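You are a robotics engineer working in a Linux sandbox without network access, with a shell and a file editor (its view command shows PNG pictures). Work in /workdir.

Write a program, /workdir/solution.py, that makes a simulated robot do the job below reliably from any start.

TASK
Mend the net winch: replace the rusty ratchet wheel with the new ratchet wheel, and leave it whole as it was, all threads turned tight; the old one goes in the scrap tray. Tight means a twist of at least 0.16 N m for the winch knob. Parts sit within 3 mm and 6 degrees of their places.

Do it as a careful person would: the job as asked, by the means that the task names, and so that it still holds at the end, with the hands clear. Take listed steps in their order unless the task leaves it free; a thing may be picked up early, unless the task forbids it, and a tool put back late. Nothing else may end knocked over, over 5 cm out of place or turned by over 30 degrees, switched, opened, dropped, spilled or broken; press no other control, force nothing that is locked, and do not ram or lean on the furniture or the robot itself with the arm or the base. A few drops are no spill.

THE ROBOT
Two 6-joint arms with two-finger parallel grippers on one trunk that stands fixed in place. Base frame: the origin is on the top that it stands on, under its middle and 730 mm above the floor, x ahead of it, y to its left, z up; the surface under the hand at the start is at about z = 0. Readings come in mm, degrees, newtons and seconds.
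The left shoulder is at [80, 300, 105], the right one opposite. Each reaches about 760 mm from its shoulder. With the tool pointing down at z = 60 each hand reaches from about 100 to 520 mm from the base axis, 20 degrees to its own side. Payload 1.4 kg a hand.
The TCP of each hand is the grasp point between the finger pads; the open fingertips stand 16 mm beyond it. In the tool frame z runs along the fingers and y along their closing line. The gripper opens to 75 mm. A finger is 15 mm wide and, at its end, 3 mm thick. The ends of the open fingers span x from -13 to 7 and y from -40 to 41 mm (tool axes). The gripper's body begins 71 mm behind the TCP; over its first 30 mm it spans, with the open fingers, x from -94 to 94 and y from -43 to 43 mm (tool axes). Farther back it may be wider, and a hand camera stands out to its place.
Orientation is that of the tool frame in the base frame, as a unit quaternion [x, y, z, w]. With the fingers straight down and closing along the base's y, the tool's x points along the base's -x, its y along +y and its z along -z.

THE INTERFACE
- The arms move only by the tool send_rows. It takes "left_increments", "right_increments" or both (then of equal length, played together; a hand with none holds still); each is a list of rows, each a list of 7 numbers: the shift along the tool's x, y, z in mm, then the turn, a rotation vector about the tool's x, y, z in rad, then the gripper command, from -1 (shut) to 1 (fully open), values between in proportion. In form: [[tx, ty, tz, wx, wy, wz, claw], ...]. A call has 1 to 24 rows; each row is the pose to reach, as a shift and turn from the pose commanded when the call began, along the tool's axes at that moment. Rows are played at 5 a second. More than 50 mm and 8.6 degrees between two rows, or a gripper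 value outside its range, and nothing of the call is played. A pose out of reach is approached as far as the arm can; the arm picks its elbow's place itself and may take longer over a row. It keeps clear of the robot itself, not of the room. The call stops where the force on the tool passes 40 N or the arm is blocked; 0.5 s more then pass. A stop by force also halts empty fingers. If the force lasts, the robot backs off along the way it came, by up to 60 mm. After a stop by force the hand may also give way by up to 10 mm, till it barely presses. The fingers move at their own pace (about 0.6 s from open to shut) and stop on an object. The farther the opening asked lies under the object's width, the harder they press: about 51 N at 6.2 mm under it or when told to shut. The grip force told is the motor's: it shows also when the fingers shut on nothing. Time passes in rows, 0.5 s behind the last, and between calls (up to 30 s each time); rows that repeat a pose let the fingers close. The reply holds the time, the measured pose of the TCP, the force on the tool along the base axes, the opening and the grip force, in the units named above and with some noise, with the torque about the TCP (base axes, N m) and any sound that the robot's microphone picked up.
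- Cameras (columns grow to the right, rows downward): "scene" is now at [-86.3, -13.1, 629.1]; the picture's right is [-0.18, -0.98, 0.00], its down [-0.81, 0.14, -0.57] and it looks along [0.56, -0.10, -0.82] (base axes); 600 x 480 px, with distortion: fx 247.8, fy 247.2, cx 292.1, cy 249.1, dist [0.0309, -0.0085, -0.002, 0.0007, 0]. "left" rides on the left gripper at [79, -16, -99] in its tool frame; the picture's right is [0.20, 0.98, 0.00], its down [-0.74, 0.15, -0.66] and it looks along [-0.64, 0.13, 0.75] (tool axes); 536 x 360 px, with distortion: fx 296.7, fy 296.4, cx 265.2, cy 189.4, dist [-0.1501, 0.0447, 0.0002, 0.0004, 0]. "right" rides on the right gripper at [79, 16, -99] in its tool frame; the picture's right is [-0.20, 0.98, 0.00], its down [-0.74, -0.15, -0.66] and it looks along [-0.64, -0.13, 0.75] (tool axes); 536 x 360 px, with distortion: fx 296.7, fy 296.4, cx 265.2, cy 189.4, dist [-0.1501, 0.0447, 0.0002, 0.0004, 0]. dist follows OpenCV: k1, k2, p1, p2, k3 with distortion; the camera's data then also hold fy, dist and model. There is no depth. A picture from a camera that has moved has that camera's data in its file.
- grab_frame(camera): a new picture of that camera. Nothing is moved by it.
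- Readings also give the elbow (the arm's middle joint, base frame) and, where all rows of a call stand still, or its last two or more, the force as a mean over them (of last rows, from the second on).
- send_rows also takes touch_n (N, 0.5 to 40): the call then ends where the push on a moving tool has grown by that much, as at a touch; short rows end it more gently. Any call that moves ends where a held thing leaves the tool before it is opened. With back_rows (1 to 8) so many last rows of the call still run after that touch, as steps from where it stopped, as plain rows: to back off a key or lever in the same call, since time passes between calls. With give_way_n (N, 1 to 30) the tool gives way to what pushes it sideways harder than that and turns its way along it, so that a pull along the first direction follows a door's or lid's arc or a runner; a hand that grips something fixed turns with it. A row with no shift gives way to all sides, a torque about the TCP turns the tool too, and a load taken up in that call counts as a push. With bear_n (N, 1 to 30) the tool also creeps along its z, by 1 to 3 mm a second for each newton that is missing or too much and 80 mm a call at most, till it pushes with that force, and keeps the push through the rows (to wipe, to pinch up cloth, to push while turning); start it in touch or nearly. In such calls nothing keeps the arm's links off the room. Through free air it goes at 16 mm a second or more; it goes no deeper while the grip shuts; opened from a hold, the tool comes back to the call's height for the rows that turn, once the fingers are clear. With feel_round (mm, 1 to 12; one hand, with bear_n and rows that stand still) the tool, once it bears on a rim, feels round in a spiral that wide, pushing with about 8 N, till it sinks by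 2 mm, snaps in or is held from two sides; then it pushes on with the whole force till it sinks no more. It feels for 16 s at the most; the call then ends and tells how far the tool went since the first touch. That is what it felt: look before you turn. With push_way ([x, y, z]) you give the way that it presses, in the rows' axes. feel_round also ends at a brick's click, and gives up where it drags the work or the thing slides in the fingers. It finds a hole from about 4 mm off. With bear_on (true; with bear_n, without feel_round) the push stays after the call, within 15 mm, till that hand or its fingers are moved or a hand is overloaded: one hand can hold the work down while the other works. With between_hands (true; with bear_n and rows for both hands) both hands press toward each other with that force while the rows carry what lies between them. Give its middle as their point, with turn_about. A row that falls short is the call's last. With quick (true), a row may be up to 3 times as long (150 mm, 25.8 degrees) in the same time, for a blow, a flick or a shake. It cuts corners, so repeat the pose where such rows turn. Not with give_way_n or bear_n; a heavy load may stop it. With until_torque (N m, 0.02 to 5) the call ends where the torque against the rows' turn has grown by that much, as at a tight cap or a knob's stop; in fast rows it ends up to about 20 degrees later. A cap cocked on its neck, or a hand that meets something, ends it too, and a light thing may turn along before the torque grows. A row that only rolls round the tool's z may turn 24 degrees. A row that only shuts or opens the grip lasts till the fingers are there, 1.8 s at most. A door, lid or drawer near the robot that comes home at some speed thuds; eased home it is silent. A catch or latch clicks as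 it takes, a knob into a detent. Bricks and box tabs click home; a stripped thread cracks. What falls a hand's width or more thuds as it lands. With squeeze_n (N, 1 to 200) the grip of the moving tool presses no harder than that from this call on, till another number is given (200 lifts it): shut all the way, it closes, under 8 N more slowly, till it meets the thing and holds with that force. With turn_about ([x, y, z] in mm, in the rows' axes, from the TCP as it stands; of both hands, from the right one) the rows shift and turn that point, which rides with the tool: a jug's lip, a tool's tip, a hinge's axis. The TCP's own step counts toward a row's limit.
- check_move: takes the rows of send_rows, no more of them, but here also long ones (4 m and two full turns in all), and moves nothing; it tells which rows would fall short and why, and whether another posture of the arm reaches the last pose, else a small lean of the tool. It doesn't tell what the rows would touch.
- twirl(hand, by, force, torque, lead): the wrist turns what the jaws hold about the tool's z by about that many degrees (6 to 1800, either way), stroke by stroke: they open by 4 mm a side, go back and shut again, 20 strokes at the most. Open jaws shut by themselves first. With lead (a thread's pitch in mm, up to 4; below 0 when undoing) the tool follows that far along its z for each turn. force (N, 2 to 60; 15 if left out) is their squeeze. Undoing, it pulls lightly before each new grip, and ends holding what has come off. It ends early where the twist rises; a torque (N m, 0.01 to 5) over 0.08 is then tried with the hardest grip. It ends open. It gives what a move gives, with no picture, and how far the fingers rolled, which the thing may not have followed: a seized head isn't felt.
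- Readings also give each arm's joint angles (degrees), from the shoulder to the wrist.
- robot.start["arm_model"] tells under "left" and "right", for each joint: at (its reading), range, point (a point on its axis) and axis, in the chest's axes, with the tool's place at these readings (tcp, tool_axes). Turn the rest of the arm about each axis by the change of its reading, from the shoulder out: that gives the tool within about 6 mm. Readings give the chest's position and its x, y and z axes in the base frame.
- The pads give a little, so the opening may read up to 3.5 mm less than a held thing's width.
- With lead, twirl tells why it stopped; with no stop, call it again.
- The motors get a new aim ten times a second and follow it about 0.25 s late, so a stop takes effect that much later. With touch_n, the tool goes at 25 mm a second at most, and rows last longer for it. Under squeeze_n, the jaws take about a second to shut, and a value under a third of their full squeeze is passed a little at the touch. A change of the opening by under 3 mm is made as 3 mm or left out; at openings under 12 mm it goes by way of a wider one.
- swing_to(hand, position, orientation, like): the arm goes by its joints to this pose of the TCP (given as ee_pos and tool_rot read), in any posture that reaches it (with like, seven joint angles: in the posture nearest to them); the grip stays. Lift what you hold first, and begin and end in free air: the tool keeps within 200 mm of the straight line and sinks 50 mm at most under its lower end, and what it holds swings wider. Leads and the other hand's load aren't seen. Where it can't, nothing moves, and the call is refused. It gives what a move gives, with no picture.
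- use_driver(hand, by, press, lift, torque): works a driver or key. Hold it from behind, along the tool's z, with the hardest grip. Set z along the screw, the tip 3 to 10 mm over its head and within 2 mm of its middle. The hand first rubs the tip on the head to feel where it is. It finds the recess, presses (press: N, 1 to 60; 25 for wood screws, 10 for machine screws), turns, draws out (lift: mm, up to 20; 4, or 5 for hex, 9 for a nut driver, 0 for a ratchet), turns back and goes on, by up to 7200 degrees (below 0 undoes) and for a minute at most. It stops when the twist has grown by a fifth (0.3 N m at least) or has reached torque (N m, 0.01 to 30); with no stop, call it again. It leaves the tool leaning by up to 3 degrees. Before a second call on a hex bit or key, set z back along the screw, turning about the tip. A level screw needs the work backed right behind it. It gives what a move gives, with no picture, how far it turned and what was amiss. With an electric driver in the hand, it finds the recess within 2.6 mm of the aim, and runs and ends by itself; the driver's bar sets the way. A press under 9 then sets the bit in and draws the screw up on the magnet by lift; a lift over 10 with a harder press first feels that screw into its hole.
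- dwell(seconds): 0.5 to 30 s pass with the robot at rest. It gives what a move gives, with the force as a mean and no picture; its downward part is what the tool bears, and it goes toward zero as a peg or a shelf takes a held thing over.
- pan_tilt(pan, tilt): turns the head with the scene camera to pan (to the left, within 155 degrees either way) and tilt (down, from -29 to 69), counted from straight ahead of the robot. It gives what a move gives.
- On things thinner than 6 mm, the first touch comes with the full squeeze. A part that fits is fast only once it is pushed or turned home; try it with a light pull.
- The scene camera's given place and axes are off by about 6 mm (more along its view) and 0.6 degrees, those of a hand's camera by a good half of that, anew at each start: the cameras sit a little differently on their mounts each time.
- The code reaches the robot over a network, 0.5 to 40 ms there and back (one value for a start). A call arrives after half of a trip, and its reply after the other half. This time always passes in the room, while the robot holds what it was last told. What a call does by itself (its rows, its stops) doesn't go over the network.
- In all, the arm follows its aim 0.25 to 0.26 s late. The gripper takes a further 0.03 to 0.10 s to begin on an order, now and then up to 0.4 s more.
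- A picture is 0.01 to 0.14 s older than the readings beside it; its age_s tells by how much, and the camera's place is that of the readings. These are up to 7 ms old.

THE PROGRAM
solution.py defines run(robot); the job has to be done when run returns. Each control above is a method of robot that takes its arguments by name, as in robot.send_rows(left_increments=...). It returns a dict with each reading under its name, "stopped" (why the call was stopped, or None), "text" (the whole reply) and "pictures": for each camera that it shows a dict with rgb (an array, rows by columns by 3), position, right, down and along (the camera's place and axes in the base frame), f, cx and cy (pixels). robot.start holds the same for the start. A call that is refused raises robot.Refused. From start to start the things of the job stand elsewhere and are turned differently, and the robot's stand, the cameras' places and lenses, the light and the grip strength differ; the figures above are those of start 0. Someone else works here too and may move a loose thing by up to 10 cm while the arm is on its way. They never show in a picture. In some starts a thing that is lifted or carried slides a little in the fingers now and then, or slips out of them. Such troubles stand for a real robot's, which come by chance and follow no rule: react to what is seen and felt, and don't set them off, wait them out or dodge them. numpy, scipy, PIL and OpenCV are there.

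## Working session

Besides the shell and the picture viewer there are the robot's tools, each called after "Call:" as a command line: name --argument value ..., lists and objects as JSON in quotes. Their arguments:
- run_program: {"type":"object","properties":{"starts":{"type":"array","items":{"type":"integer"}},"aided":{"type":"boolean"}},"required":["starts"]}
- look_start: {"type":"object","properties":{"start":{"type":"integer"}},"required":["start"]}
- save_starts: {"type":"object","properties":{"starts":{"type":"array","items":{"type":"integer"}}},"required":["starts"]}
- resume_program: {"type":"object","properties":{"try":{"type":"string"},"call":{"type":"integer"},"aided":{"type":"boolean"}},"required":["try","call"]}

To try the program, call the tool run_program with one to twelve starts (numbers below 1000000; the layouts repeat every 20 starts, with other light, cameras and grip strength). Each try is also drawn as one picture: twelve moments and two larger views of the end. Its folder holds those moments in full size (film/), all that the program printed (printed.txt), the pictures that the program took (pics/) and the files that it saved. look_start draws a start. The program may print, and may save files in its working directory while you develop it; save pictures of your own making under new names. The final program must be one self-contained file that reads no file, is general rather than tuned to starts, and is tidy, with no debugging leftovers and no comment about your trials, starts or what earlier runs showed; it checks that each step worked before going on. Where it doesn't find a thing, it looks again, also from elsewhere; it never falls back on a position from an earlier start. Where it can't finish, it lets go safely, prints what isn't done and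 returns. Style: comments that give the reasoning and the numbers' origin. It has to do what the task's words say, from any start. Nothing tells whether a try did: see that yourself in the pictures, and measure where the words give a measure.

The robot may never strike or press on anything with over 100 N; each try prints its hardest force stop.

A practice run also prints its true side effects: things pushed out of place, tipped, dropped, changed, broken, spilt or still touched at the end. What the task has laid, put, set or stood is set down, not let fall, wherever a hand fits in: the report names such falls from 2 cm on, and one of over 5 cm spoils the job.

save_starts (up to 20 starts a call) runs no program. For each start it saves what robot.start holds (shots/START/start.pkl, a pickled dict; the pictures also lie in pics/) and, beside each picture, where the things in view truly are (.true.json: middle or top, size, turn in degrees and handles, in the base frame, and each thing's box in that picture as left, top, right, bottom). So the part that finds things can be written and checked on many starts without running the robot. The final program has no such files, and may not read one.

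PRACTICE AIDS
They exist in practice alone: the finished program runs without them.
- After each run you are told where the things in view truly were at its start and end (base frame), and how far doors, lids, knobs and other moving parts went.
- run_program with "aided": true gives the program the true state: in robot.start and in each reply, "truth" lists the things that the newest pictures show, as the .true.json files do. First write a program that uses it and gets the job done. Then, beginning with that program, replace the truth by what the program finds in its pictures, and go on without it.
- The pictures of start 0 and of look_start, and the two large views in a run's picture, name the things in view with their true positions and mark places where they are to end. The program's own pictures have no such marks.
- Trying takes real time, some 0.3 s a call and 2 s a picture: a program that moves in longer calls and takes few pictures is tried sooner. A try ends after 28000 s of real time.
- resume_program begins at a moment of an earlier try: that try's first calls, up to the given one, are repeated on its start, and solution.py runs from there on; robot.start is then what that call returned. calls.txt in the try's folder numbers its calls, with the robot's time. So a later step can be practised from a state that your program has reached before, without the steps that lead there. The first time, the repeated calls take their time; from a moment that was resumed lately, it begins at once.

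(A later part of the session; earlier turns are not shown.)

```bash
cd /workdir && cat dev/build.sh dev/go.py dev/full.py dev/hooks.py dev/r.py dev/replay.py dev/brief.sh dev/truth.py dev/mock.py; ls runs
```

```text
#!/bin/bash
cd /workdir; (cat src/[1-9]_*.py; echo; echo "run_job = run"; cat dev/hooks.py dev/full.py "$@") > solution.py; python3 -m py_compile solution.py
def main(robot):
    run_job(robot)

# ---------------- logging wrappers ----------------
TRUE = {'winch': 'winch plate', 'scrap tray': 'scrap tray', 'rusty wheel': 'rusty ratchet wheel', 'new wheel': 'new ratchet wheel',
        'drum': 'strap drum', 'crank': 'winch crank', 'knob': 'winch knob'}
MID = {'winch': (20, 0, 71), 'scrap tray': (0, 0, 14), 'rusty wheel': (0, 0, 10.4), 'new wheel': (0, 0, 10.4), 'drum': (0, 0, 36.6),
       'crank': (35, 0, 21.2), 'knob': (0, 0, 7)}
DEPTH = [0]
def say(*a): print('[%3d %3.0fs]' % (SPY.n, SPY.clock), ' ' * DEPTH[0], *a, flush=True)
def v(x, n=1): return '(' + ' '.join('%.*f' % (n, k) for k in np.ravel(x)) + ')'
def state(part):
    p, R = part.pose.world(); t = tr(TRUE[part.name])
    s = '%s %s/%.1f/%.1f' % (part.name[:5], v(p), part.yaw(), lean_of(R))
    if t: s += ' T-est %s/%.0f/%s' % (v(np.array(t['centre']) - p - R @ MID[part.name]), wrap(t['yaw'] - part.yaw(), part.period or 360), t['tilt'])
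    return s
def nice(a):
    if isinstance(a, Part): return a.name
    if isinstance(a, Hand): return a.side
    if isinstance(a, Grip): return 'Grip(%s %s off %.0f tilt %.0f)' % (a.hand.side, a.part.name, a.offset, a.tilt)
    if isinstance(a, np.ndarray): return v(a) if a.size < 4 else '.'
    if isinstance(a, float): return '%.1f' % a
    if isinstance(a, (tuple, list)): return '[%s]' % ','.join(map(nice, a[:3]))
    return str(a)
def traced(cls, name, ck=False):
    inner = getattr(cls, name)
    def outer(self, *a, **k):
        if ck:
            SPY.args = a; checkpoint((self, a), '%03d_%s' % (SPY.n, name))
        say(name, *map(nice, a), *['%s=%s' % (x, nice(y)) for x, y in k.items()])
        DEPTH[0] += 1
        try: return inner(self, *a, **k)
        except Trouble as e:
            say('!!', name, type(e).__name__, e); raise
        finally: DEPTH[0] -= 1
    setattr(cls, name, outer)
for name in dir(Job):
    if not name.startswith('_') and callable(getattr(Job, name)) and name not in ('off_centre', 'turning', 'fingers_yaw', 'regrip', 'check_knob', 'work', 'knob_height', 'hold'):
        traced(Job, name, ck=name in ('achieve', 'put_on', 'take_off', 'set_down', 'slide_home', 'screw_on', 'tighten', 'inspect'))
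_fit = fit
def fit(*a, **k):
    global LAST
    out = _fit(*a, **k); LAST = out[0]
    return out
_look = Bench.look
def look(self, *hands, **k):
    before = [(h.tip(), h.tool.R) for h in hands]; t0 = time.process_time()
    seen = _look(self, *hands, **k)
    bodies = list(dict.fromkeys(e.body for e in LAST))
    say('LOOK', *['%s d%s r%s' % (h.side[0], v(h.tip() - p), v(np.degrees(logrot(h.tool.R @ R.T)))) for h, (p, R) in zip(hands, before)],
        ' '.join('%s%s:%.2f' % ('' if b in seen else '~', b.name[:5], support(LAST, b)) for b in bodies), 'cpu %.1f' % (time.process_time() - t0))
    for b in bodies:
        if b in (self.plate, k.get('seek')) or b.place == 'hand' and b is not self.crank or b is self.knob: say('       ', state(b))
    for i, view in enumerate(dict.fromkeys(e.view for e in LAST)): snap('look%d' % i, view, LAST)
    return seen
Bench.look = look
_spot = Bench.spot
def spot(self, view, part, *a, **k):
    ok = _spot(self, view, part, *a, **k); say('SPOT', ok, state(part))
    return ok
Bench.spot = spot
_send = Hand.send
def send(self, aims, *a, **k):
    ok = _send(self, aims, *a, **k)
    who = [f.name for f in traceback.extract_stack()[-4:-1] if f.name not in ('follow', 'outer')][-1]
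    say('.', who, self.side[0], 'tip', v(self.tip()), 'aim-q', v(self.aim - self.q), 'F', v(self.force, 0), 'T', v(self.torque, 2), 'o %.1f' % self.opening,
        state(self.load) if self.load else '')
    return ok
Hand.send = send
STEPS = lambda b: [(b.knob, 'aside'), (b.drum, 'aside'), (b.old, 'tray'), (b.new, 'winch'), (b.drum, 'winch'), (b.knob, 'winch')]
def resume(path):
    job, args = restore(path)
    H = globals()['Hand']; globals()['Hand'] = lambda *a: None
    fresh = Bench(None); globals()['Hand'] = H
    for a, b in zip(job.bench.parts, fresh.parts):
        a.__dict__.update({k: v for k, v in b.__dict__.items() if k not in ('pose', 'place')})
    for h in job.bench.hands: h.body = Body(hand_shape(h.opening, h.mirror), h.tool)
    return job, args
def steps(job, first, last=6):
    for part, goal in STEPS(job.bench)[first:last]:
        checkpoint((job, (part, goal)), '%03d_step' % SPY.n)
        job.carry(part, goal)
    checkpoint((job, ()), '%03d_end' % SPY.n)

# ---------------- development hooks ----------------
import pickle, time, os, sys, traceback, copy
np.set_printoptions(suppress=True, linewidth=220, precision=2)
exec(open('/workdir/dev/drawing.py').read())
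def pack(r, name):
    out = {k: v for k, v in r.items() if k != 'pictures' and (k != 'text' or name == 'check_move')}
    if name in ('grab_frame', 'start'):
        out['pictures'] = {c: {**p, 'rgb': cv2.imencode('.png', p['rgb'])[1]} for c, p in r.get('pictures', {}).items()}
    return out
class Spy:
    def __init__(s, robot):
        s._r, s.start, s.Refused, s.log, s.n, s.truth = robot, robot.start, robot.Refused, [], 0, robot.start.get('truth')
        s.clock=0; s.log.append((0, 'start', {}, pack(robot.start, 'start')))
    def __getattr__(s, name):
        if name.startswith('__'): raise AttributeError(name)
        def call(**kw):
            r = getattr(s._r, name)(**kw); s.n += 1
            s.clock=r.get('clock',s.clock)
            if r.get('truth'): s.truth = r['truth']
            s.log.append((s.n, name, kw, pack(r, name)))
            if r.get('stopped'): print('   [%d] STOP' % s.n, r['stopped'])
            for k, v in r.items():
                if name != 'check_move' and k not in BASEKEYS and 'mean force' not in k and 'allow a turn' not in k: print('   [%d] NOTE' % s.n, k, ':', v)
            return r
        return call
BASEKEYS = set('stopped text taken truth pictures clock'.split()) | {s + k for s in ('left_', 'right_') for k in ('ee_pos', 'tool_rot', 'force', 'wrist_torque', 'opening', 'grip_force', 'joint angles', 'elbow')} | {'chest position', 'chest axes', 'head pan, tilt'}
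def tr(name):
    for t in SPY.truth or []:
        if t['name'] == name: return t
def trs(*names):
    return ' '.join('%s:%s/%s/%s' % (n.split()[-1 if n[0] in 'ws' else 0], t['centre'], t['yaw'], t['tilt']) for n in names for t in [tr(n)] if t)
def snap(tag, view, sets, **kw):
    cv2.imwrite('dbg_%04d_%s.jpg' % (SPY.n, tag), draw(view, sets, 2, crop=False, flip=view.w < 590, **kw))
def checkpoint(job, tag):
    with open('ck_%s.pkl' % tag, 'wb') as f:
        p = pickle.Pickler(f); p.persistent_id = lambda o: 'robot' if isinstance(o, Spy) else ('cls:' + o.__name__ if isinstance(o, type) and o.__name__ in globals() and globals()[o.__name__] is o and o.__module__ == Hand.__module__ else None)
        p.dump((SPY.n, job))
    print('CHECKPOINT', tag, 'call', SPY.n)
def restore(path):
    with open(path, 'rb') as f:
        u = pickle.Unpickler(f); u.persistent_load = lambda i: SPY if i == 'robot' else globals()[i[4:]]
        SPY.n, job = u.load()
    return job
def run(robot):
    global SPY
    SPY = Spy(robot); t0 = time.time()
    try:
        main(SPY)
    except Exception:
        traceback.print_exc(file=sys.stdout)
    finally:
        pickle.dump(SPY.log, open('log.pkl', 'wb')); print('real time %.0f s, cpu %.0f s, calls %d' % (time.time() - t0, time.process_time(), SPY.n))
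def main(robot):
    job, (grip, half) = resume('/workdir/runs/015_start0/ck_242_tighten.pkl')
    hand, knob = grip.hand, grip.part
    job.tighten(grip, half)
    say(trs('winch knob', 'winch crank', 'strap drum', 'new ratchet wheel', 'winch plate'))
    yaw = round(job.fingers_yaw(grip)) - 2
    # back off and forth again, then on beyond
    for step in [-4] * 9 + [4] * 9 + [1.5] * 24:
        hand.follow(job.turning(grip, yaw, yaw - step, knob.at()[2], step=5), free=False)
        yaw -= step
        say('yaw', yaw, '%.1f' % job.fingers_yaw(grip), trs('winch knob', 'winch crank', 'winch plate'))
    job.let_go(hand)
# replay.py RUN script.py : runs the present code against the recorded replies of a run (in /tmp/replay)
import sys, os, glob, pickle, cv2
rundir, script = os.path.abspath(sys.argv[1]), os.path.abspath(sys.argv[2])
log = pickle.load(open(rundir + '/log.pkl', 'rb'))
def unpack(r):
    r = dict(r); r['pictures'] = {c: {**p, 'rgb': cv2.imdecode(p['rgb'], 1)} for c, p in r.get('pictures', {}).items()}
    return r
class Played:
    class Refused(Exception): pass
    start = unpack(log[0][3])
    def __getattr__(s, name):
        def call(**kw):
            rest = [e for e in log if e[0] > SPY.n]
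            if name == 'check_move' and (not rest or rest[0][1] != name): SPY.n -= 1; return {'text': 'every row is in reach'}
            while rest and rest[0][1] == 'check_move' and name != 'check_move': SPY.n += 1; rest.pop(0)
            if not rest or rest[0][1] != name: print('REPLAY ENDS at', SPY.n, name); os._exit(0)
            return unpack(rest[0][3])
        return call
os.makedirs('/tmp/replay', exist_ok=True); [os.remove(f) for f in glob.glob('/tmp/replay/*')]; os.chdir('/tmp/replay')
for f in sorted(glob.glob('/workdir/src/[1-9]_*.py')): exec(compile(open(f).read(), f, 'exec'))
run_job = run
for f in ('/workdir/dev/hooks.py', '/workdir/dev/full.py', script): exec(compile(open(f).read(), f, 'exec'))
run(Played())
#!/bin/bash
for r in "$@"; do echo "=== $r"; grep -E '!!|STOP|NOTE|Trying|Stopped|Not done|Traceback|Error|~|carry|SPOT False|find |real time' runs/$r/printed.txt | cut -c1-210; done
import sys,pickle
# truth.py run name... : prints the truth of those things whenever it changes
log=pickle.load(open(f'/workdir/runs/{sys.argv[1]}/log.pkl','rb')); lo,hi=int(sys.argv[2]),int(sys.argv[3]); last={}
for n,name,kw,r in log:
    out=[]
    for t in r.get('truth') or []:
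        if any(k in t['name'] for k in sys.argv[4:]) and 'centre' in t:
            s=(tuple(t['centre']),t['yaw'],t['tilt']); o=last.get(t['name'])
            if o is None or max(abs(a-b) for a,b in zip(s[0],o[0]))>1.5 or abs(s[1]-o[1])>1.5 or abs(s[2]-o[2])>1.5:
                last[t['name']]=s; out.append('%s %s'%(t['name'],s))
    if out and lo<=n<=hi: print(n,name,'; '.join(out))
# kinematic dry run: ideal arms with joint friction, no pictures
exec(open('/workdir/dev/lib.py').read())
import traceback
class Mock:
    class Refused(Exception): pass
    def __init__(s,st):
        s.start=st; s.kin={k:Kinematics(st,k) for k in ('left','right')}; s.t=0; s.n=0; s.pics=0
        s.q={k:np.array(st[k+'_joint angles'])[JOINTS] for k in s.kin}; s.aim=None; s.open={k:75. for k in s.kin}; s.worst=(99,)
    def send_rows(s,quick=False,**kw):
        s.n+=1; s.t+=0.5
        for k in s.kin:
            rows=kw.get(k+'_increments')
            if rows is None: continue
            h=s.job.bench.hands[k=='right']; kin=s.kin[k]; p0,R0,_=kin.forward(h.aim); aim=h.aim; lp,lR=p0,R0
            assert 1<=len(rows)<=24
            room=Room(s.job.bench,h,[p for p in (s.job.bench.known()) if p in s.ignore()])
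            for r in rows:
                p,R=p0+R0@r[:3],R0@rotvec(r[3:6]); m=3 if quick else 1
                assert np.linalg.norm(p-lp)<=50*m and np.degrees(np.linalg.norm(logrot(lR.T@R)))<=8.6*m,'row too long'
                lp,lR=p,R; aim=kin.inverse(p,R,aim)[0]; a=aim-h.strain(s.q[k],0*UP)+h.sag
                s.q[k]=np.clip(s.q[k],a-FRICTION,a+FRICTION); s.t+=0.2
                o=37.5*(r[6]+1); s.open[k]=max(o,s.part.width)
                c=room.clearance(s.q[k]); s.worst=min(s.worst,(round(float(c),1),s.n,k,s.part.name,''.join(f.name[:6]+'>' for f in traceback.extract_stack()[-7:-2])))
        out={'stopped':None}
        for k,kin in s.kin.items():
            p,R,_=kin.forward(s.q[k]); q=np.zeros(7); q[JOINTS]=s.q[k]
            out.update({k+'_ee_pos':p,k+'_tool_rot':Rotation.from_matrix(R).as_quat(),k+'_joint angles':q,k+'_opening':s.open[k],k+'_force':[0,0,0],k+'_wrist_torque':[0,0,0]})
        return out
    def ignore(s):
        names={f.name for f in traceback.extract_stack()}; B=s.job.bench
        if 'travel' in names: return []
        return B.riding(s.part.pose)+(B.riding(B.plate.pose) if names&{'take_off','put_on'} or s.part.place=='winch' else [])
    def check_move(s,**kw):
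        (k,rows),=kw.items(); h=s.job.bench.hands[k[0]=='r']; p0,R0,_=h.kin.forward(h.aim)
        for r in rows:
            c=p0+R0@r[:3]+R0@rotvec(r[3:6])@[86,16*h.mirror,-104]
            if h.distance(c)<85 and c[2]<160: return {'text':'short'}
        return {'text':'every row is in reach'}
def layout(s):
    T={}
    for c in ('left','right','scene'): T.update({t['name']:t for t in json.load(open(f'/workdir/shots/{s}/pics/000_{c}.true.json'))['things']})
    if 'scrap tray' not in T: T['scrap tray']=dict(centre=T['winch scrap']['top'],yaw=T['winch scrap']['yaw'])
    return {k:(np.array(T[n]['centre'],float),T[m]['yaw']) for k,n,m in (('plate','winch knob','winch plate'),('tray','scrap tray','scrap tray'),('new','new ratchet wheel','new ratchet wheel'),('board','winch repair board','winch repair board'))}
def dry(s,L,verbose=False):
    st=pickle.load(open(f'/workdir/shots/{s}/start.pkl','rb')); rb=Mock(st); job=rb.job=Job(rb); B=job.bench; notes=[]
    def survey():
        B.board.pose.p,B.board.pose.R=L['board'][0]*[1,1,0],rz(L['board'][1]+90)
        for p in (B.old,B.drum,B.crank,B.knob): B.seat(p)
        for k in ('plate','tray','new'): B.stand(getattr(B,k),*L[k])
    def look(*hands,seek=None):
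        for h in hands: h.looks+=1; rb.pics+=1
        if len(hands)==2: notes.append('eyes%.0f'%abs(wrap(heading(hands[0].tool.R[:,1])-heading(hands[1].tool.R[:,1]))))
        return set(B.known())
    B.survey,B.look=survey,look
    lower=job.lower
    def low(hand,p,yaw): hand.move(hand.carrying_to(p,yaw),pace=7,free=False); return p[2]
    job.lower=low; job.tighten=lambda g,h: True
    carry=job.carry
    def c(part,goal):
        rb.part=part; t=rb.t; carry(part,goal); g=job.grip
        notes.append('| %s>%s %s t%d %s %.0fs'%(part.name[:4],goal[0],g.hand.side[0].upper(),g.tilt,part.at()[:2].round().astype(int) if goal=='aside' else '',rb.t-t))
    job.achieve=c; t0=time.time(); rb.part=B.knob
    try: job.work(list(range(6))); [job.retire(h) for h in B.hands]; res='ok'
    except Trouble as e:
        res='FAIL '+str(e)
        if verbose: traceback.print_exc()
    last=None; out=[]
    for n in notes:
        if n!=last: out.append(n)
        last=n
    print(s,res,'%.0fs %d calls %d pics cpu %.0f'%(rb.t,rb.n,rb.pics,time.time()-t0),rb.worst,'\n    ',' '.join(out),flush=True)
    return res=='ok'
if __name__=='__main__':
    for s in map(int,sys.argv[1:] or range(20)): dry(s,layout(s),len(sys.argv)>1)
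002_start1
003_start0
004_start0
005_start0
006_start0
007_start0
008_start0
009_start0
010_start9
011_start0
012_start0
013_start0
014_start0
015_start0
016_start0
017_start1
017_start2
017_start3
017_start4
```

```bash
cd /workdir && grep -n "CHECKPOINT" runs/017_start2/printed.txt | tail -12; awk '/^\[19[0-9] |^\[2[0-4][0-9] /' runs/017_start2/printed.txt | cut -c1-220 | head -120; python3 dev/truth.py 017_start2 190 260 crank plate knob
```

```text
170:CHECKPOINT 077_achieve call 77
209:CHECKPOINT 101_put_on call 101
230:CHECKPOINT 116_slide_home call 116
244:CHECKPOINT 123_achieve call 123
264:CHECKPOINT 135_put_on call 135
282:CHECKPOINT 147_slide_home call 147
296:CHECKPOINT 154_achieve call 154
317:CHECKPOINT 171_put_on call 171
344:CHECKPOINT 190_screw_on call 190
395:CHECKPOINT 211_tighten call 211
446:CHECKPOINT 240_screw_on call 240
451:CHECKPOINT 241_tighten call 241
[190 259s]       . travel r tip (277.8 -403.1 159.8) aim-q (-0.1 0.3 -0.7 0.7 -0.8 -0.2) F (-2 3 -3) T (-0.07 -0.01 -0.06) o 74.6 
[190 259s]     screw_on Grip(left knob off 19 tilt 30)
[191 259s]      LOOK l d(0.8 -0.2 0.2) r(-0.2 -0.2 0.2) winch:0.72 new w:0.51 drum:0.70 crank:0.50 knob:0.53 cpu 0.1
[191 259s]              winch (346.8 66.1 0.0)/-82.7/0.0 T-est (-8.4 -10.3 -0.0)/-0/0
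[191 259s]              knob (346.7 65.9 124.4)/-82.7/0.0 T-est (-7.7 -9.9 -0.4)/157/0
[191 259s]      stroke Grip(left knob off 19 tilt 30) 80 -80 press=3
[192 264s]       . stroke l tip (346.2 64.4 133.0) aim-q (-0.2 0.7 -1.4 1.8 -0.5 -2.0) F (-4 1 0) T (0.18 0.28 0.10) o 34.3 
[192 264s]      stroke Grip(left knob off 19 tilt 30) 80 -80 press=3
[193 270s]       . stroke l tip (345.8 63.6 132.2) aim-q (-0.2 0.7 -1.4 1.9 -0.4 -2.3) F (-4 1 -0) T (0.17 0.34 0.11) o 34.3 
[193 270s]      stroke Grip(left knob off 19 tilt 30) 80 -80 press=3
[194 276s]       . stroke l tip (345.5 62.8 131.6) aim-q (-0.3 0.6 -1.2 1.8 -0.2 -2.3) F (-3 -0 -0) T (0.22 0.46 0.11) o 34.3 
[195 276s]      LOOK l d(-0.8 -0.5 0.5) r(0.1 0.0 0.0) winch:0.72 new w:0.54 drum:0.68 crank:0.47 knob:0.64 cpu 0.1
[195 276s]              winch (347.0 66.5 0.0)/-82.9/0.0 T-est (-8.4 -10.6 -0.0)/-0/0
[195 276s]              knob (346.9 66.5 122.4)/-82.9/0.0 T-est (-7.9 -10.5 -0.4)/95/0
[195 276s]      stroke Grip(left knob off 19 tilt 30) 80 -80 press=0
[196 282s]       . stroke l tip (344.7 62.1 130.4) aim-q (-0.4 0.2 -1.0 1.5 0.1 -2.4) F (-6 0 -1) T (0.21 0.36 0.06) o 34.3 
[196 282s]      stroke Grip(left knob off 19 tilt 30) 80 -80 press=0
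[197 288s]       . stroke l tip (344.7 62.0 130.5) aim-q (-0.4 0.5 -1.2 1.8 0.0 -2.8) F (-4 1 0) T (0.29 0.48 0.09) o 34.6 
[197 288s]      stroke Grip(left knob off 19 tilt 30) 80 -80 press=0
[198 294s]       . stroke l tip (343.0 59.9 130.1) aim-q (-0.7 0.9 -1.7 2.3 0.3 -3.0) F (-4 0 -0) T (0.26 0.54 0.10) o 34.3 
[199 294s]      LOOK l d(0.1 0.1 0.1) r(-0.0 0.1 -0.1) winch:0.60 new w:0.55 drum:0.67 crank:0.47 knob:0.56 cpu 0.1
[199 294s]              winch (346.9 66.5 0.0)/-83.0/0.0 T-est (-8.3 -10.7 -0.0)/-0/0
[199 294s]              knob (346.7 66.5 120.6)/-83.0/0.0 T-est (-7.7 -10.5 -0.6)/4/0
[199 294s]      stroke Grip(left knob off 19 tilt 30) 80 -80 press=0
[200 299s]       . stroke l tip (344.4 61.7 129.6) aim-q (-0.5 0.6 -1.3 1.9 0.0 -2.7) F (-5 1 1) T (0.26 0.49 0.10) o 34.6 
[200 299s]      stroke Grip(left knob off 19 tilt 30) 80 -80 press=0
[201 305s]       . stroke l tip (343.4 60.0 128.8) aim-q (-0.5 0.4 -1.1 1.7 0.7 -2.7) F (-4 0 0) T (0.23 0.49 0.10) o 33.7 
[201 305s]      stroke Grip(left knob off 19 tilt 30) 80 -80 press=0
[202 311s]       . stroke l tip (344.4 61.8 127.8) aim-q (-0.4 0.3 -0.9 1.5 0.1 -2.6) F (-4 -0 0) T (0.24 0.45 0.11) o 34.0 
[203 311s]      LOOK l d(0.1 0.3 0.0) r(-0.0 -0.2 -0.1) winch:0.58 new w:0.55 drum:0.66 crank:0.49 knob:0.52 cpu 0.1
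[203 311s]              winch (346.8 66.7 0.0)/-83.0/0.0 T-est (-8.2 -10.9 -0.0)/-0/0
[203 311s]              knob (346.9 66.7 118.9)/-83.0/0.0 T-est (-7.9 -10.7 -0.9)/-83/0
[203 311s]      stroke Grip(left knob off 19 tilt 30) 80 -80 press=0
[204 317s]       . stroke l tip (344.4 62.1 127.1) aim-q (-0.3 0.5 -1.4 1.9 0.2 -2.5) F (-4 0 0) T (0.18 0.40 0.08) o 34.0 
[204 317s]      stroke Grip(left knob off 19 tilt 30) 80 -80 press=0
[205 323s]       . stroke l tip (343.9 61.2 126.5) aim-q (-0.4 0.4 -1.2 1.8 0.4 -2.5) F (-4 1 -0) T (0.15 0.47 0.08) o 34.0 
[205 323s]      stroke Grip(left knob off 19 tilt 30) 80 -80 press=0
[206 329s]       . stroke l tip (344.3 62.2 125.7) aim-q (-0.3 0.9 -1.9 2.4 0.2 -2.9) F (-4 0 0) T (0.25 0.52 0.10) o 34.3 
[207 329s]      LOOK l d(0.3 -0.1 -0.2) r(0.0 -0.2 -0.1) winch:0.56 new w:0.56 drum:0.66 crank:0.50 knob:0.57 cpu 0.1
[207 329s]              winch (346.6 66.8 0.0)/-82.9/0.0 T-est (-8.1 -10.0 -0.0)/-0/0
[207 329s]              knob (346.8 66.8 117.0)/-82.9/0.0 T-est (-7.8 -10.8 0.0)/-175/0
[207 329s]      stroke Grip(left knob off 19 tilt 30) 80 -80 press=0
[208 335s]       . stroke l tip (344.8 62.1 125.0) aim-q (-0.4 0.3 -1.0 1.7 -0.1 -2.6) F (-3 0 0) T (0.29 0.49 0.09) o 34.6 
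[209 335s]      LOOK l d(-0.0 0.5 -0.1) r(-0.0 -0.1 -0.1) winch:0.53 new w:0.56 drum:0.65 crank:0.50 knob:0.58 cpu 0.1
[209 335s]              winch (346.6 67.0 0.0)/-82.9/0.0 T-est (-8.0 -10.1 -0.0)/-0/0
[209 335s]              knob (346.7 66.8 116.3)/-82.9/0.0 T-est (-7.7 -10.8 -0.3)/31/0
[209 335s]      stroke Grip(left knob off 19 tilt 30) 80 -50.8 press=0
[210 340s]       . stroke l tip (347.6 61.0 125.3) aim-q (-0.2 0.7 -1.6 2.7 0.1 -2.7) F (-3 -1 0) T (0.02 0.48 0.12) o 34.6 
[211 340s]      LOOK l d(-0.6 0.0 -0.3) r(-0.0 0.1 -0.1) winch:0.24 new w:0.55 drum:0.67 crank:0.50 knob:0.56 cpu 0.1
[211 340s]              winch (346.5 66.9 0.0)/-82.9/0.0 T-est (-7.9 -10.0 -0.0)/-0/0
[211 340s]              knob (346.4 66.8 116.0)/-82.9/0.0 T-est (-8.4 -10.8 -1.0)/-95/0
[211 340s]      tighten Grip(left knob off 19 tilt 30) 80
[212 344s]       . tighten l tip (348.1 68.5 127.3) aim-q (0.2 0.8 -1.2 1.2 0.5 0.9) F (-2 5 -0) T (0.20 0.28 -0.04) o 34.6 
[213 345s]       . tighten l tip (349.9 69.4 127.3) aim-q (-0.3 -0.5 0.8 -1.0 -0.9 -0.6) F (2 -5 6) T (0.11 0.02 0.08) o 34.6 
[214 346s]       . tighten l tip (350.5 68.5 127.2) aim-q (-0.4 -0.3 0.5 -0.7 -1.1 -1.3) F (2 -4 4) T (-0.03 -0.14 0.07) o 34.6 
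[215 347s]       . tighten l tip (350.8 67.5 127.2) aim-q (-0.4 -0.6 0.9 -1.0 -1.2 -1.8) F (1 -3 4) T (-0.22 -0.03 0.11) o 34.3 
[216 348s]       . tighten l tip (351.1 66.5 127.0) aim-q (-0.3 -0.5 0.7 -0.6 -0.9 -1.3) F (1 -4 3) T (-0.12 0.01 0.08) o 34.3 
[217 350s]       . tighten l tip (351.1 65.2 126.7) aim-q (-0.2 -0.7 1.0 -0.8 -0.8 -1.8) F (3 -4 4) T (-0.18 0.15 0.10) o 34.3 
[218 351s]       . tighten l tip (350.5 64.2 126.5) aim-q (-0.3 -0.5 0.6 -0.3 -0.9 -2.3) F (3 -4 2) T (-0.12 0.14 0.25) o 34.3 
[219 352s]       . tighten l tip (350.4 63.9 126.4) aim-q (-0.3 0.5 -1.0 1.6 -1.0 -2.5) F (-3 1 0) T (-0.14 0.12 0.28) o 34.3 
[220 353s]       . tighten l tip (350.2 63.7 126.3) aim-q (-0.3 0.5 -1.0 1.6 -1.1 -2.7) F (-2 1 0) T (-0.07 0.12 0.28) o 34.3 
[221 354s]       . tighten l tip (350.1 63.6 126.3) aim-q (-0.3 0.5 -1.0 1.6 -0.9 -2.6) F (-3 0 -0) T (-0.02 0.08 0.33) o 34.3 
[222 354s]       . tighten l tip (350.1 63.5 126.3) aim-q (-0.3 0.5 -1.0 1.7 -0.9 -2.7) F (-4 1 0) T (-0.04 0.01 0.36) o 34.3 
[223 355s]       . tighten l tip (350.0 63.4 126.2) aim-q (-0.3 0.4 -0.9 1.6 -0.9 -2.8) F (-4 2 1) T (-0.04 0.01 0.37) o 34.3 
[224 356s]       . tighten l tip (349.8 63.2 126.2) aim-q (-0.3 0.5 -1.1 1.8 -1.0 -2.9) F (-4 1 -0) T (-0.03 0.13 0.42) o 34.3 
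[225 357s]       . tighten l tip (349.8 63.2 126.2) aim-q (-0.4 0.8 -1.4 2.2 -1.3 -3.9) F (-1 -2 -0) T (0.05 0.12 0.67) o 34.3 
[225 357s]      let_go left
[226 359s]       . relax l tip (349.8 63.1 126.3) aim-q (-0.0 -0.4 -0.0 0.0 -0.0 -0.0) F (3 -4 2) T (0.07 0.03 0.05) o 74.2 
[227 360s]       . move l tip (329.9 87.6 178.3) aim-q (-0.3 -0.7 -1.2 1.2 -0.6 -0.5) F (-2 -0 -3) T (0.00 -0.03 0.06) o 74.2 
[228 360s]      LOOK l d(-0.3 0.2 0.1) r(-0.0 0.1 0.0)  cpu 0.0
[228 360s]      !! screw_on Slipped the knob is not to be seen on the shaft
[228 360s]     !! put_on Slipped the knob is not to be seen on the shaft
[228 360s]    !! carry Slipped the knob is not to be seen on the shaft
[228 360s]   free_hands
[228 360s]   locate knob
[228 360s]    retire right
[228 360s]    watch left
[228 360s]     travel left (230.1 161.5 150.0) .
[230 362s]      . travel l tip (227.6 163.2 149.8) aim-q (0.3 -0.2 0.4 0.9 0.7 0.7) F (2 -0 2) T (-0.09 -0.03 -0.08) o 74.2 
[231 362s]    LOOK l d(-0.9 -0.9 0.5) r(-0.3 -0.0 -0.4) winch:0.50 new w:0.50 drum:0.73 crank:0.49 cpu 0.1
[231 362s]            winch (346.6 67.0 0.0)/-82.8/0.0 T-est (-8.2 -10.1 -0.0)/-0/0
[233 362s]    LOOK l d(0.1 0.3 -0.1) r(0.0 -0.0 0.1) winch:0.49 new w:0.47 drum:0.72 crank:0.51 knob:0.53 cpu 0.1
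[233 362s]            winch (346.6 66.9 0.0)/-82.8/0.0 T-est (-8.1 -10.1 -0.0)/-0/0
[233 362s]            knob (346.6 66.9 115.5)/-82.8/0.0 T-est (-7.6 -10.9 -0.5)/175/0
[233 362s]   carry knob winch
[233 362s]    take knob winch
[233 362s]     approach knob winch
[233 362s]      retire right
[233 362s]      get_bearings left
[233 362s]      travel left (341.0 71.4 160.5) .
[235 364s]       . travel l tip (343.0 70.7 161.2) aim-q (-0.5 0.2 -0.8 1.1 -1.0 -0.6) F (-4 2 -4) T (-0.01 -0.06 0.04) o 74.2 
[236 364s]      LOOK l d(0.2 0.1 -0.8) r(0.1 0.1 -0.0) winch:0.59 new w:0.53 drum:0.69 crank:0.47 knob:0.61 cpu 0.1
[236 364s]              winch (346.3 67.0 0.0)/-82.7/0.0 T-est (-7.8 -10.2 -0.0)/-0/0
[236 364s]              knob (346.3 66.8 115.6)/-82.7/0.0 T-est (-7.3 -10.8 -0.6)/175/0
[237 365s]     . move l tip (343.5 68.8 136.8) aim-q (-0.4 -0.9 0.2 -0.7 -0.9 0.5) F (3 -3 1) T (0.09 0.00 -0.01) o 74.2 
[238 365s]     LOOK l d(-0.6 0.9 -0.3) r(0.2 0.1 -0.1) winch:0.60 new w:0.49 drum:0.70 crank:0.49 knob:0.63 cpu 0.1
[238 365s]             winch (346.4 67.0 0.0)/-82.6/0.0 T-est (-7.9 -10.1 -0.0)/-0/0
[238 365s]             knob (346.5 66.7 115.4)/-82.7/0.0 T-est (-7.5 -10.7 -0.4)/175/0
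[239 366s]     . move l tip (348.3 65.7 121.6) aim-q (-0.3 0.4 0.4 -0.6 -0.7 -0.6) F (0 -1 1) T (0.07 0.01 0.05) o 74.2 
[240 368s]     . shut l tip (348.1 65.3 121.5) aim-q (-0.3 0.3 0.5 -0.7 -0.5 -0.3) F (-2 -2 2) T (0.41 -0.04 -0.01) o 34.0 
[240 368s]    screw_on Grip(left knob off 44 tilt 12)
[241 368s]     LOOK l d(0.2 -0.2 0.0) r(-0.2 -0.1 0.1) winch:0.54 new w:0.53 drum:0.65 crank:0.45 knob:0.59 cpu 0.1
[241 368s]             winch (346.3 66.8 0.0)/-82.7/0.0 T-est (-7.8 -10.0 -0.0)/-0/0
[241 368s]             knob (346.4 66.5 115.2)/-82.8/0.1 T-est (-7.5 -9.5 -0.2)/175/0
[241 368s]     tighten Grip(left knob off 44 tilt 12) 80
[242 371s]      . tighten l tip (345.8 67.1 125.4) aim-q (-0.4 0.9 -1.0 1.2 1.1 1.8) F (-4 3 -0) T (0.04 0.08 -0.31) o 34.6 
[243 372s]      . tighten l tip (346.1 66.9 125.3) aim-q (-0.4 0.8 0.7 -1.8 0.8 -4.8) F (1 -5 8) T (0.18 0.06 0.79) o 34.6 
[243 372s]     let_go left
[244 374s]      . relax l tip (345.4 66.1 125.7) aim-q (-0.2 -0.0 -0.4 0.2 0.0 -0.2) F (-0 -1 0) T (-0.02 0.02 0.02) o 74.6 
[245 375s]      . move l tip (340.3 64.5 145.4) aim-q (0.3 0.9 -1.9 1.5 0.0 0.4) F (-3 4 -3) T (-0.01 -0.04 -0.03) o 74.6 
[246 375s]     LOOK l d(1.5 0.1 0.2) r(-0.2 -0.2 0.2) winch:0.70 new w:0.49 drum:0.66 crank:0.54 knob:0.60 cpu 0.1
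[246 375s]             winch (345.9 66.5 0.0)/-82.8/0.0 T-est (-7.4 -9.7 -0.0)/-0/0
[246 375s]             knob (346.3 66.0 114.8)/-82.8/0.0 T-est (-7.3 -9.0 0.2)/175/0
[246 375s]  locate rusty wheel
[246 375s]   retire right
[246 375s]   watch left (298.0 275.1 15.0) 90
[246 375s]    travel left (208.5 284.5 150.0) .
[248 377s]     . travel l tip (207.1 283.5 152.5) aim-q (-1.3 0.4 0.3 -0.9 -1.4 -1.7) F (-0 -2 2) T (0.08 0.09 0.08) o 74.6 
[249 377s]   LOOK l d(-0.2 -1.5 1.6) r(-0.4 -0.3 -0.5) winch:0.59 new w:0.49 drum:0.74 crank:0.48 knob:0.62 rusty:0.45 cpu 0.3
[249 377s]           winch (346.3 66.7 0.0)/-82.9/0.0 T-est (-7.8 -9.8 -0.0)/-0/0
192 send_rows winch knob ((339.0, 56.0, 130.0), -47.0, 0)
193 send_rows winch knob ((339.0, 56.0, 130.0), 163.0, 0)
194 send_rows winch knob ((339.0, 56.0, 129.0), 12.0, 0)
196 send_rows winch knob ((339.0, 56.0, 129.0), -138.0, 0)
197 send_rows winch knob ((339.0, 56.0, 128.0), 69.0, 0)
198 send_rows winch knob ((339.0, 56.0, 127.0), -79.0, 0)
200 send_rows winch knob ((339.0, 56.0, 127.0), 130.0, 0)
201 send_rows winch knob ((339.0, 56.0, 126.0), -16.0, 0)
202 send_rows winch crank ((343.0, 22.0, 117.0), -82.0, 0); winch knob ((339.0, 56.0, 125.0), -165.0, 0)
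204 send_rows winch knob ((339.0, 56.0, 125.0), 44.0, 0)
205 send_rows winch crank ((344.0, 23.0, 117.0), -80.0, 0); winch knob ((339.0, 56.0, 124.0), -106.0, 0)
206 send_rows winch knob ((339.0, 56.0, 124.0), 102.0, 0)
208 send_rows winch crank ((345.0, 23.0, 117.0), -78.0, 0); winch knob ((339.0, 56.0, 123.0), -52.0, 0)
210 send_rows winch crank ((346.0, 23.0, 117.0), -76.0, 0); winch knob ((338.0, 56.0, 122.0), -178.0, 0)
213 send_rows winch knob ((339.0, 56.0, 122.0), 177.0, 0)
214 send_rows winch knob ((339.0, 56.0, 122.0), 163.0, 0)
215 send_rows winch knob ((339.0, 56.0, 122.0), 150.0, 0)
216 send_rows winch knob ((339.0, 56.0, 122.0), 135.0, 0)
217 send_rows winch knob ((339.0, 56.0, 122.0), 121.0, 0)
218 send_rows winch knob ((339.0, 56.0, 122.0), 108.0, 0)
219 send_rows winch knob ((339.0, 56.0, 122.0), 106.0, 0)
220 send_rows winch knob ((339.0, 56.0, 122.0), 103.0, 0)
221 send_rows winch knob ((339.0, 56.0, 122.0), 101.0, 0)
222 send_rows winch knob ((339.0, 56.0, 122.0), 98.0, 0)
223 send_rows winch knob ((339.0, 56.0, 122.0), 96.0, 0)
224 send_rows winch knob ((339.0, 56.0, 122.0), 94.0, 0)
225 send_rows winch knob ((339.0, 56.0, 122.0), 92.0, 0)
```

```bash
cd /workdir && tail -60 runs/017_start1/printed.txt | cut -c1-250
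```

```text
[ 65 130s]     . nudge l tip (289.5 -128.5 70.9) aim-q (0.2 1.2 -0.9 -0.8 -0.6 -0.8) F (-3 5 -1) T (0.06 -0.01 0.08) o 75.0 
[ 66 131s]     . nudge l tip (289.3 -128.3 67.7) aim-q (0.2 1.1 1.0 -1.1 0.5 0.5) F (1 0 2) T (0.01 0.07 -0.07) o 75.0 
[ 67 132s]     . nudge l tip (288.7 -125.8 65.4) aim-q (0.2 1.1 0.7 0.7 0.4 -0.8) F (0 0 2) T (-0.06 -0.01 -0.01) o 75.0 
[ 68 133s]     . shut l tip (288.9 -125.6 65.2) aim-q (0.2 1.1 0.6 0.7 0.4 -0.6) F (-0 0 2) T (-0.01 0.01 0.02) o 54.8 
CHECKPOINT 068_take_off call 68
[ 68 133s]    take_off Grip(left drum off 24 tilt 36)
[ 68 133s]     draw_off Grip(left drum off 24 tilt 36) -103.4 -103.4
[ 69 135s]      . move l tip (289.9 -127.1 170.3) aim-q (0.3 -0.6 -2.7 -1.8 -0.1 0.6) F (-3 6 -9) T (-0.06 -0.04 -0.05) o 54.8 drum (288.5 -119.2 146.0)/-103.6/1.0 T-est (-3.3 0.6 -1.6)/1/0
[ 70 135s]      LOOK l d(-0.1 -0.1 0.2) r(-0.1 0.1 -0.0) drum:0.63 crank:0.36 cpu 0.1
[ 70 135s]              drum (288.6 -119.7 145.9)/-103.6/1.5 T-est (-3.1 0.9 -1.5)/1/0
CHECKPOINT 070_set_down call 70
[ 70 135s]    set_down Grip(left drum off 24 tilt 36) aside
[ 70 135s]     travel left (400.4 28.1 55.4) .
[ 72 138s]      . travel l tip (402.9 29.4 51.4) aim-q (-0.1 -3.2 0.1 -5.2 0.1 0.8) F (5 -4 -5) T (0.14 0.13 -0.07) o 54.8 drum (396.3 34.6 27.1)/-62.6/0.8 T-est (-2.6 0.7 0.3)/1/2
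[ 72 138s]     lower left (393.9 33.1 11.0) -62.6
[ 73 139s]      . move l tip (400.9 28.1 34.9) aim-q (0.3 -0.1 -0.1 -5.4 0.1 0.6) F (1 1 2) T (0.28 0.14 -0.01) o 54.8 drum (394.7 32.9 10.4)/-62.5/0.7 T-est (-2.3 0.8 1.0)/1/1
[ 73 139s]     let_go left
[ 74 141s]      . relax l tip (400.7 28.8 34.6) aim-q (0.1 -0.2 0.1 -0.6 -0.2 0.1) F (1 0 1) T (0.07 -0.01 -0.05) o 74.8 
[ 75 142s]      . move l tip (373.5 52.1 82.3) aim-q (-0.1 -0.9 0.7 0.8 -0.7 -0.5) F (4 -2 1) T (-0.05 -0.06 0.10) o 74.8 
[ 76 142s]     LOOK l d(0.7 -1.0 1.8) r(-0.6 -0.2 -0.1) drum:0.73 crank:0.42 cpu 0.3
[ 76 142s]             drum (395.4 34.4 11.0)/-61.0/0.0 T-est (-3.4 -0.4 -0.6)/-1/0
CHECKPOINT 076_achieve call 76
[ 76 142s]  achieve rusty wheel tray
[ 76 142s]   carry rusty wheel tray
[ 76 142s]    take rusty wheel tray
[ 76 142s]     approach rusty wheel tray
[ 76 142s]      retire right
[ 76 142s]      get_bearings left
[ 76 142s]      travel left (293.8 -91.5 105.4) .
[ 78 146s]       . travel l tip (293.3 -91.8 107.3) aim-q (0.2 1.0 -1.2 1.0 -0.8 -0.9) F (-6 6 -3) T (0.00 -0.09 0.09) o 74.8 
[ 79 146s]      LOOK l d(0.3 0.4 -0.6) r(0.1 0.2 -0.1) winch:0.43 rusty:0.52 cpu 0.1
[ 79 146s]              winch (287.5 -117.1 0.0)/-103.3/0.0 T-est (-2.9 1.6 -0.0)/0/0
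[ 79 146s]              rusty (287.3 -117.0 35.0)/-103.2/0.0 T-est (-2.3 1.0 -0.4)/0/0
[ 80 147s]     . move l tip (292.0 -106.1 78.7) aim-q (0.4 0.3 1.6 -1.5 0.7 0.8) F (0 0 3) T (0.03 0.05 -0.10) o 74.8 
[ 81 147s]     LOOK l d(0.3 0.3 0.2) r(-0.1 0.1 0.0) winch:0.46 rusty:0.54 cpu 0.1
[ 81 147s]             winch (287.3 -117.2 0.0)/-103.3/0.0 T-est (-2.7 1.7 -0.0)/0/0
[ 81 147s]             rusty (287.3 -117.2 35.0)/-103.3/0.0 T-est (-2.3 1.2 -0.4)/0/0
[ 82 148s]     . move l tip (284.8 -121.6 49.7) aim-q (0.2 1.1 0.6 -0.8 0.7 0.5) F (0 0 2) T (0.00 0.11 -0.08) o 74.8 
[ 83 149s]     . nudge l tip (286.0 -120.9 47.3) aim-q (0.2 0.9 0.8 -0.9 0.9 0.5) F (-1 3 2) T (0.05 0.06 -0.08) o 74.8 
[ 84 151s]     . shut l tip (286.3 -120.8 47.3) aim-q (0.2 1.0 0.6 -0.8 0.7 0.4) F (1 -1 2) T (0.04 0.06 -0.05) o 21.8 
CHECKPOINT 084_take_off call 84
[ 84 151s]    take_off Grip(left rusty wheel off 0 tilt 27)
[ 84 151s]     draw_off Grip(left rusty wheel off 0 tilt 27) -103.3 -88.6
[ 85 154s]      . move l tip (286.7 -120.1 156.3) aim-q (0.1 0.6 -1.9 0.3 -0.1 0.3) F (-5 8 -7) T (-0.09 0.00 -0.05) o 21.6 rusty (286.6 -116.2 144.1)/-88.4/0.2 T-est (-3.6 1.2 -5.5)/0/4
[ 86 154s]      LOOK l d(-0.7 -0.1 0.8) r(-0.2 0.3 0.1) winch:0.56 rusty:0.54 cpu 0.3
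[ 86 154s]              winch (287.5 -117.2 0.0)/-103.4/0.0 T-est (-2.8 0.6 -0.0)/0/0
[ 86 154s]              rusty (286.0 -117.7 139.2)/-88.1/4.0 T-est (-2.9 2.0 -0.6)/0/4
[ 86 154s]      !! draw_off Trouble the left hand cannot reach [ 288. -121.  165.]
[ 86 154s]     !! take_off Trouble the left hand cannot reach [ 288. -121.  165.]
[ 86 154s]    !! carry Trouble the left hand cannot reach [ 288. -121.  165.]
Trying again: the left hand cannot reach [ 288. -121.  165.]
[ 86 154s]   free_hands
[ 86 154s]    !! free_hands Trouble the left hand cannot reach [ 286. -121.  165.]
[ 86 154s]   !! achieve Trouble the left hand cannot reach [ 286. -121.  165.]
Stopped: the left hand cannot reach [ 286. -121.  165.]
[ 86 154s]  free_hands
[ 86 154s]   !! free_hands Trouble the left hand cannot reach [ 286. -121.  165.]
The hands are not clear: the left hand cannot reach [ 286. -121.  165.]
Not done: put the rusty wheel in the tray, fit the new wheel, put the drum and crank back, screw the knob on tight, check the tray
real time 440 s, cpu 8 s, calls 86
```

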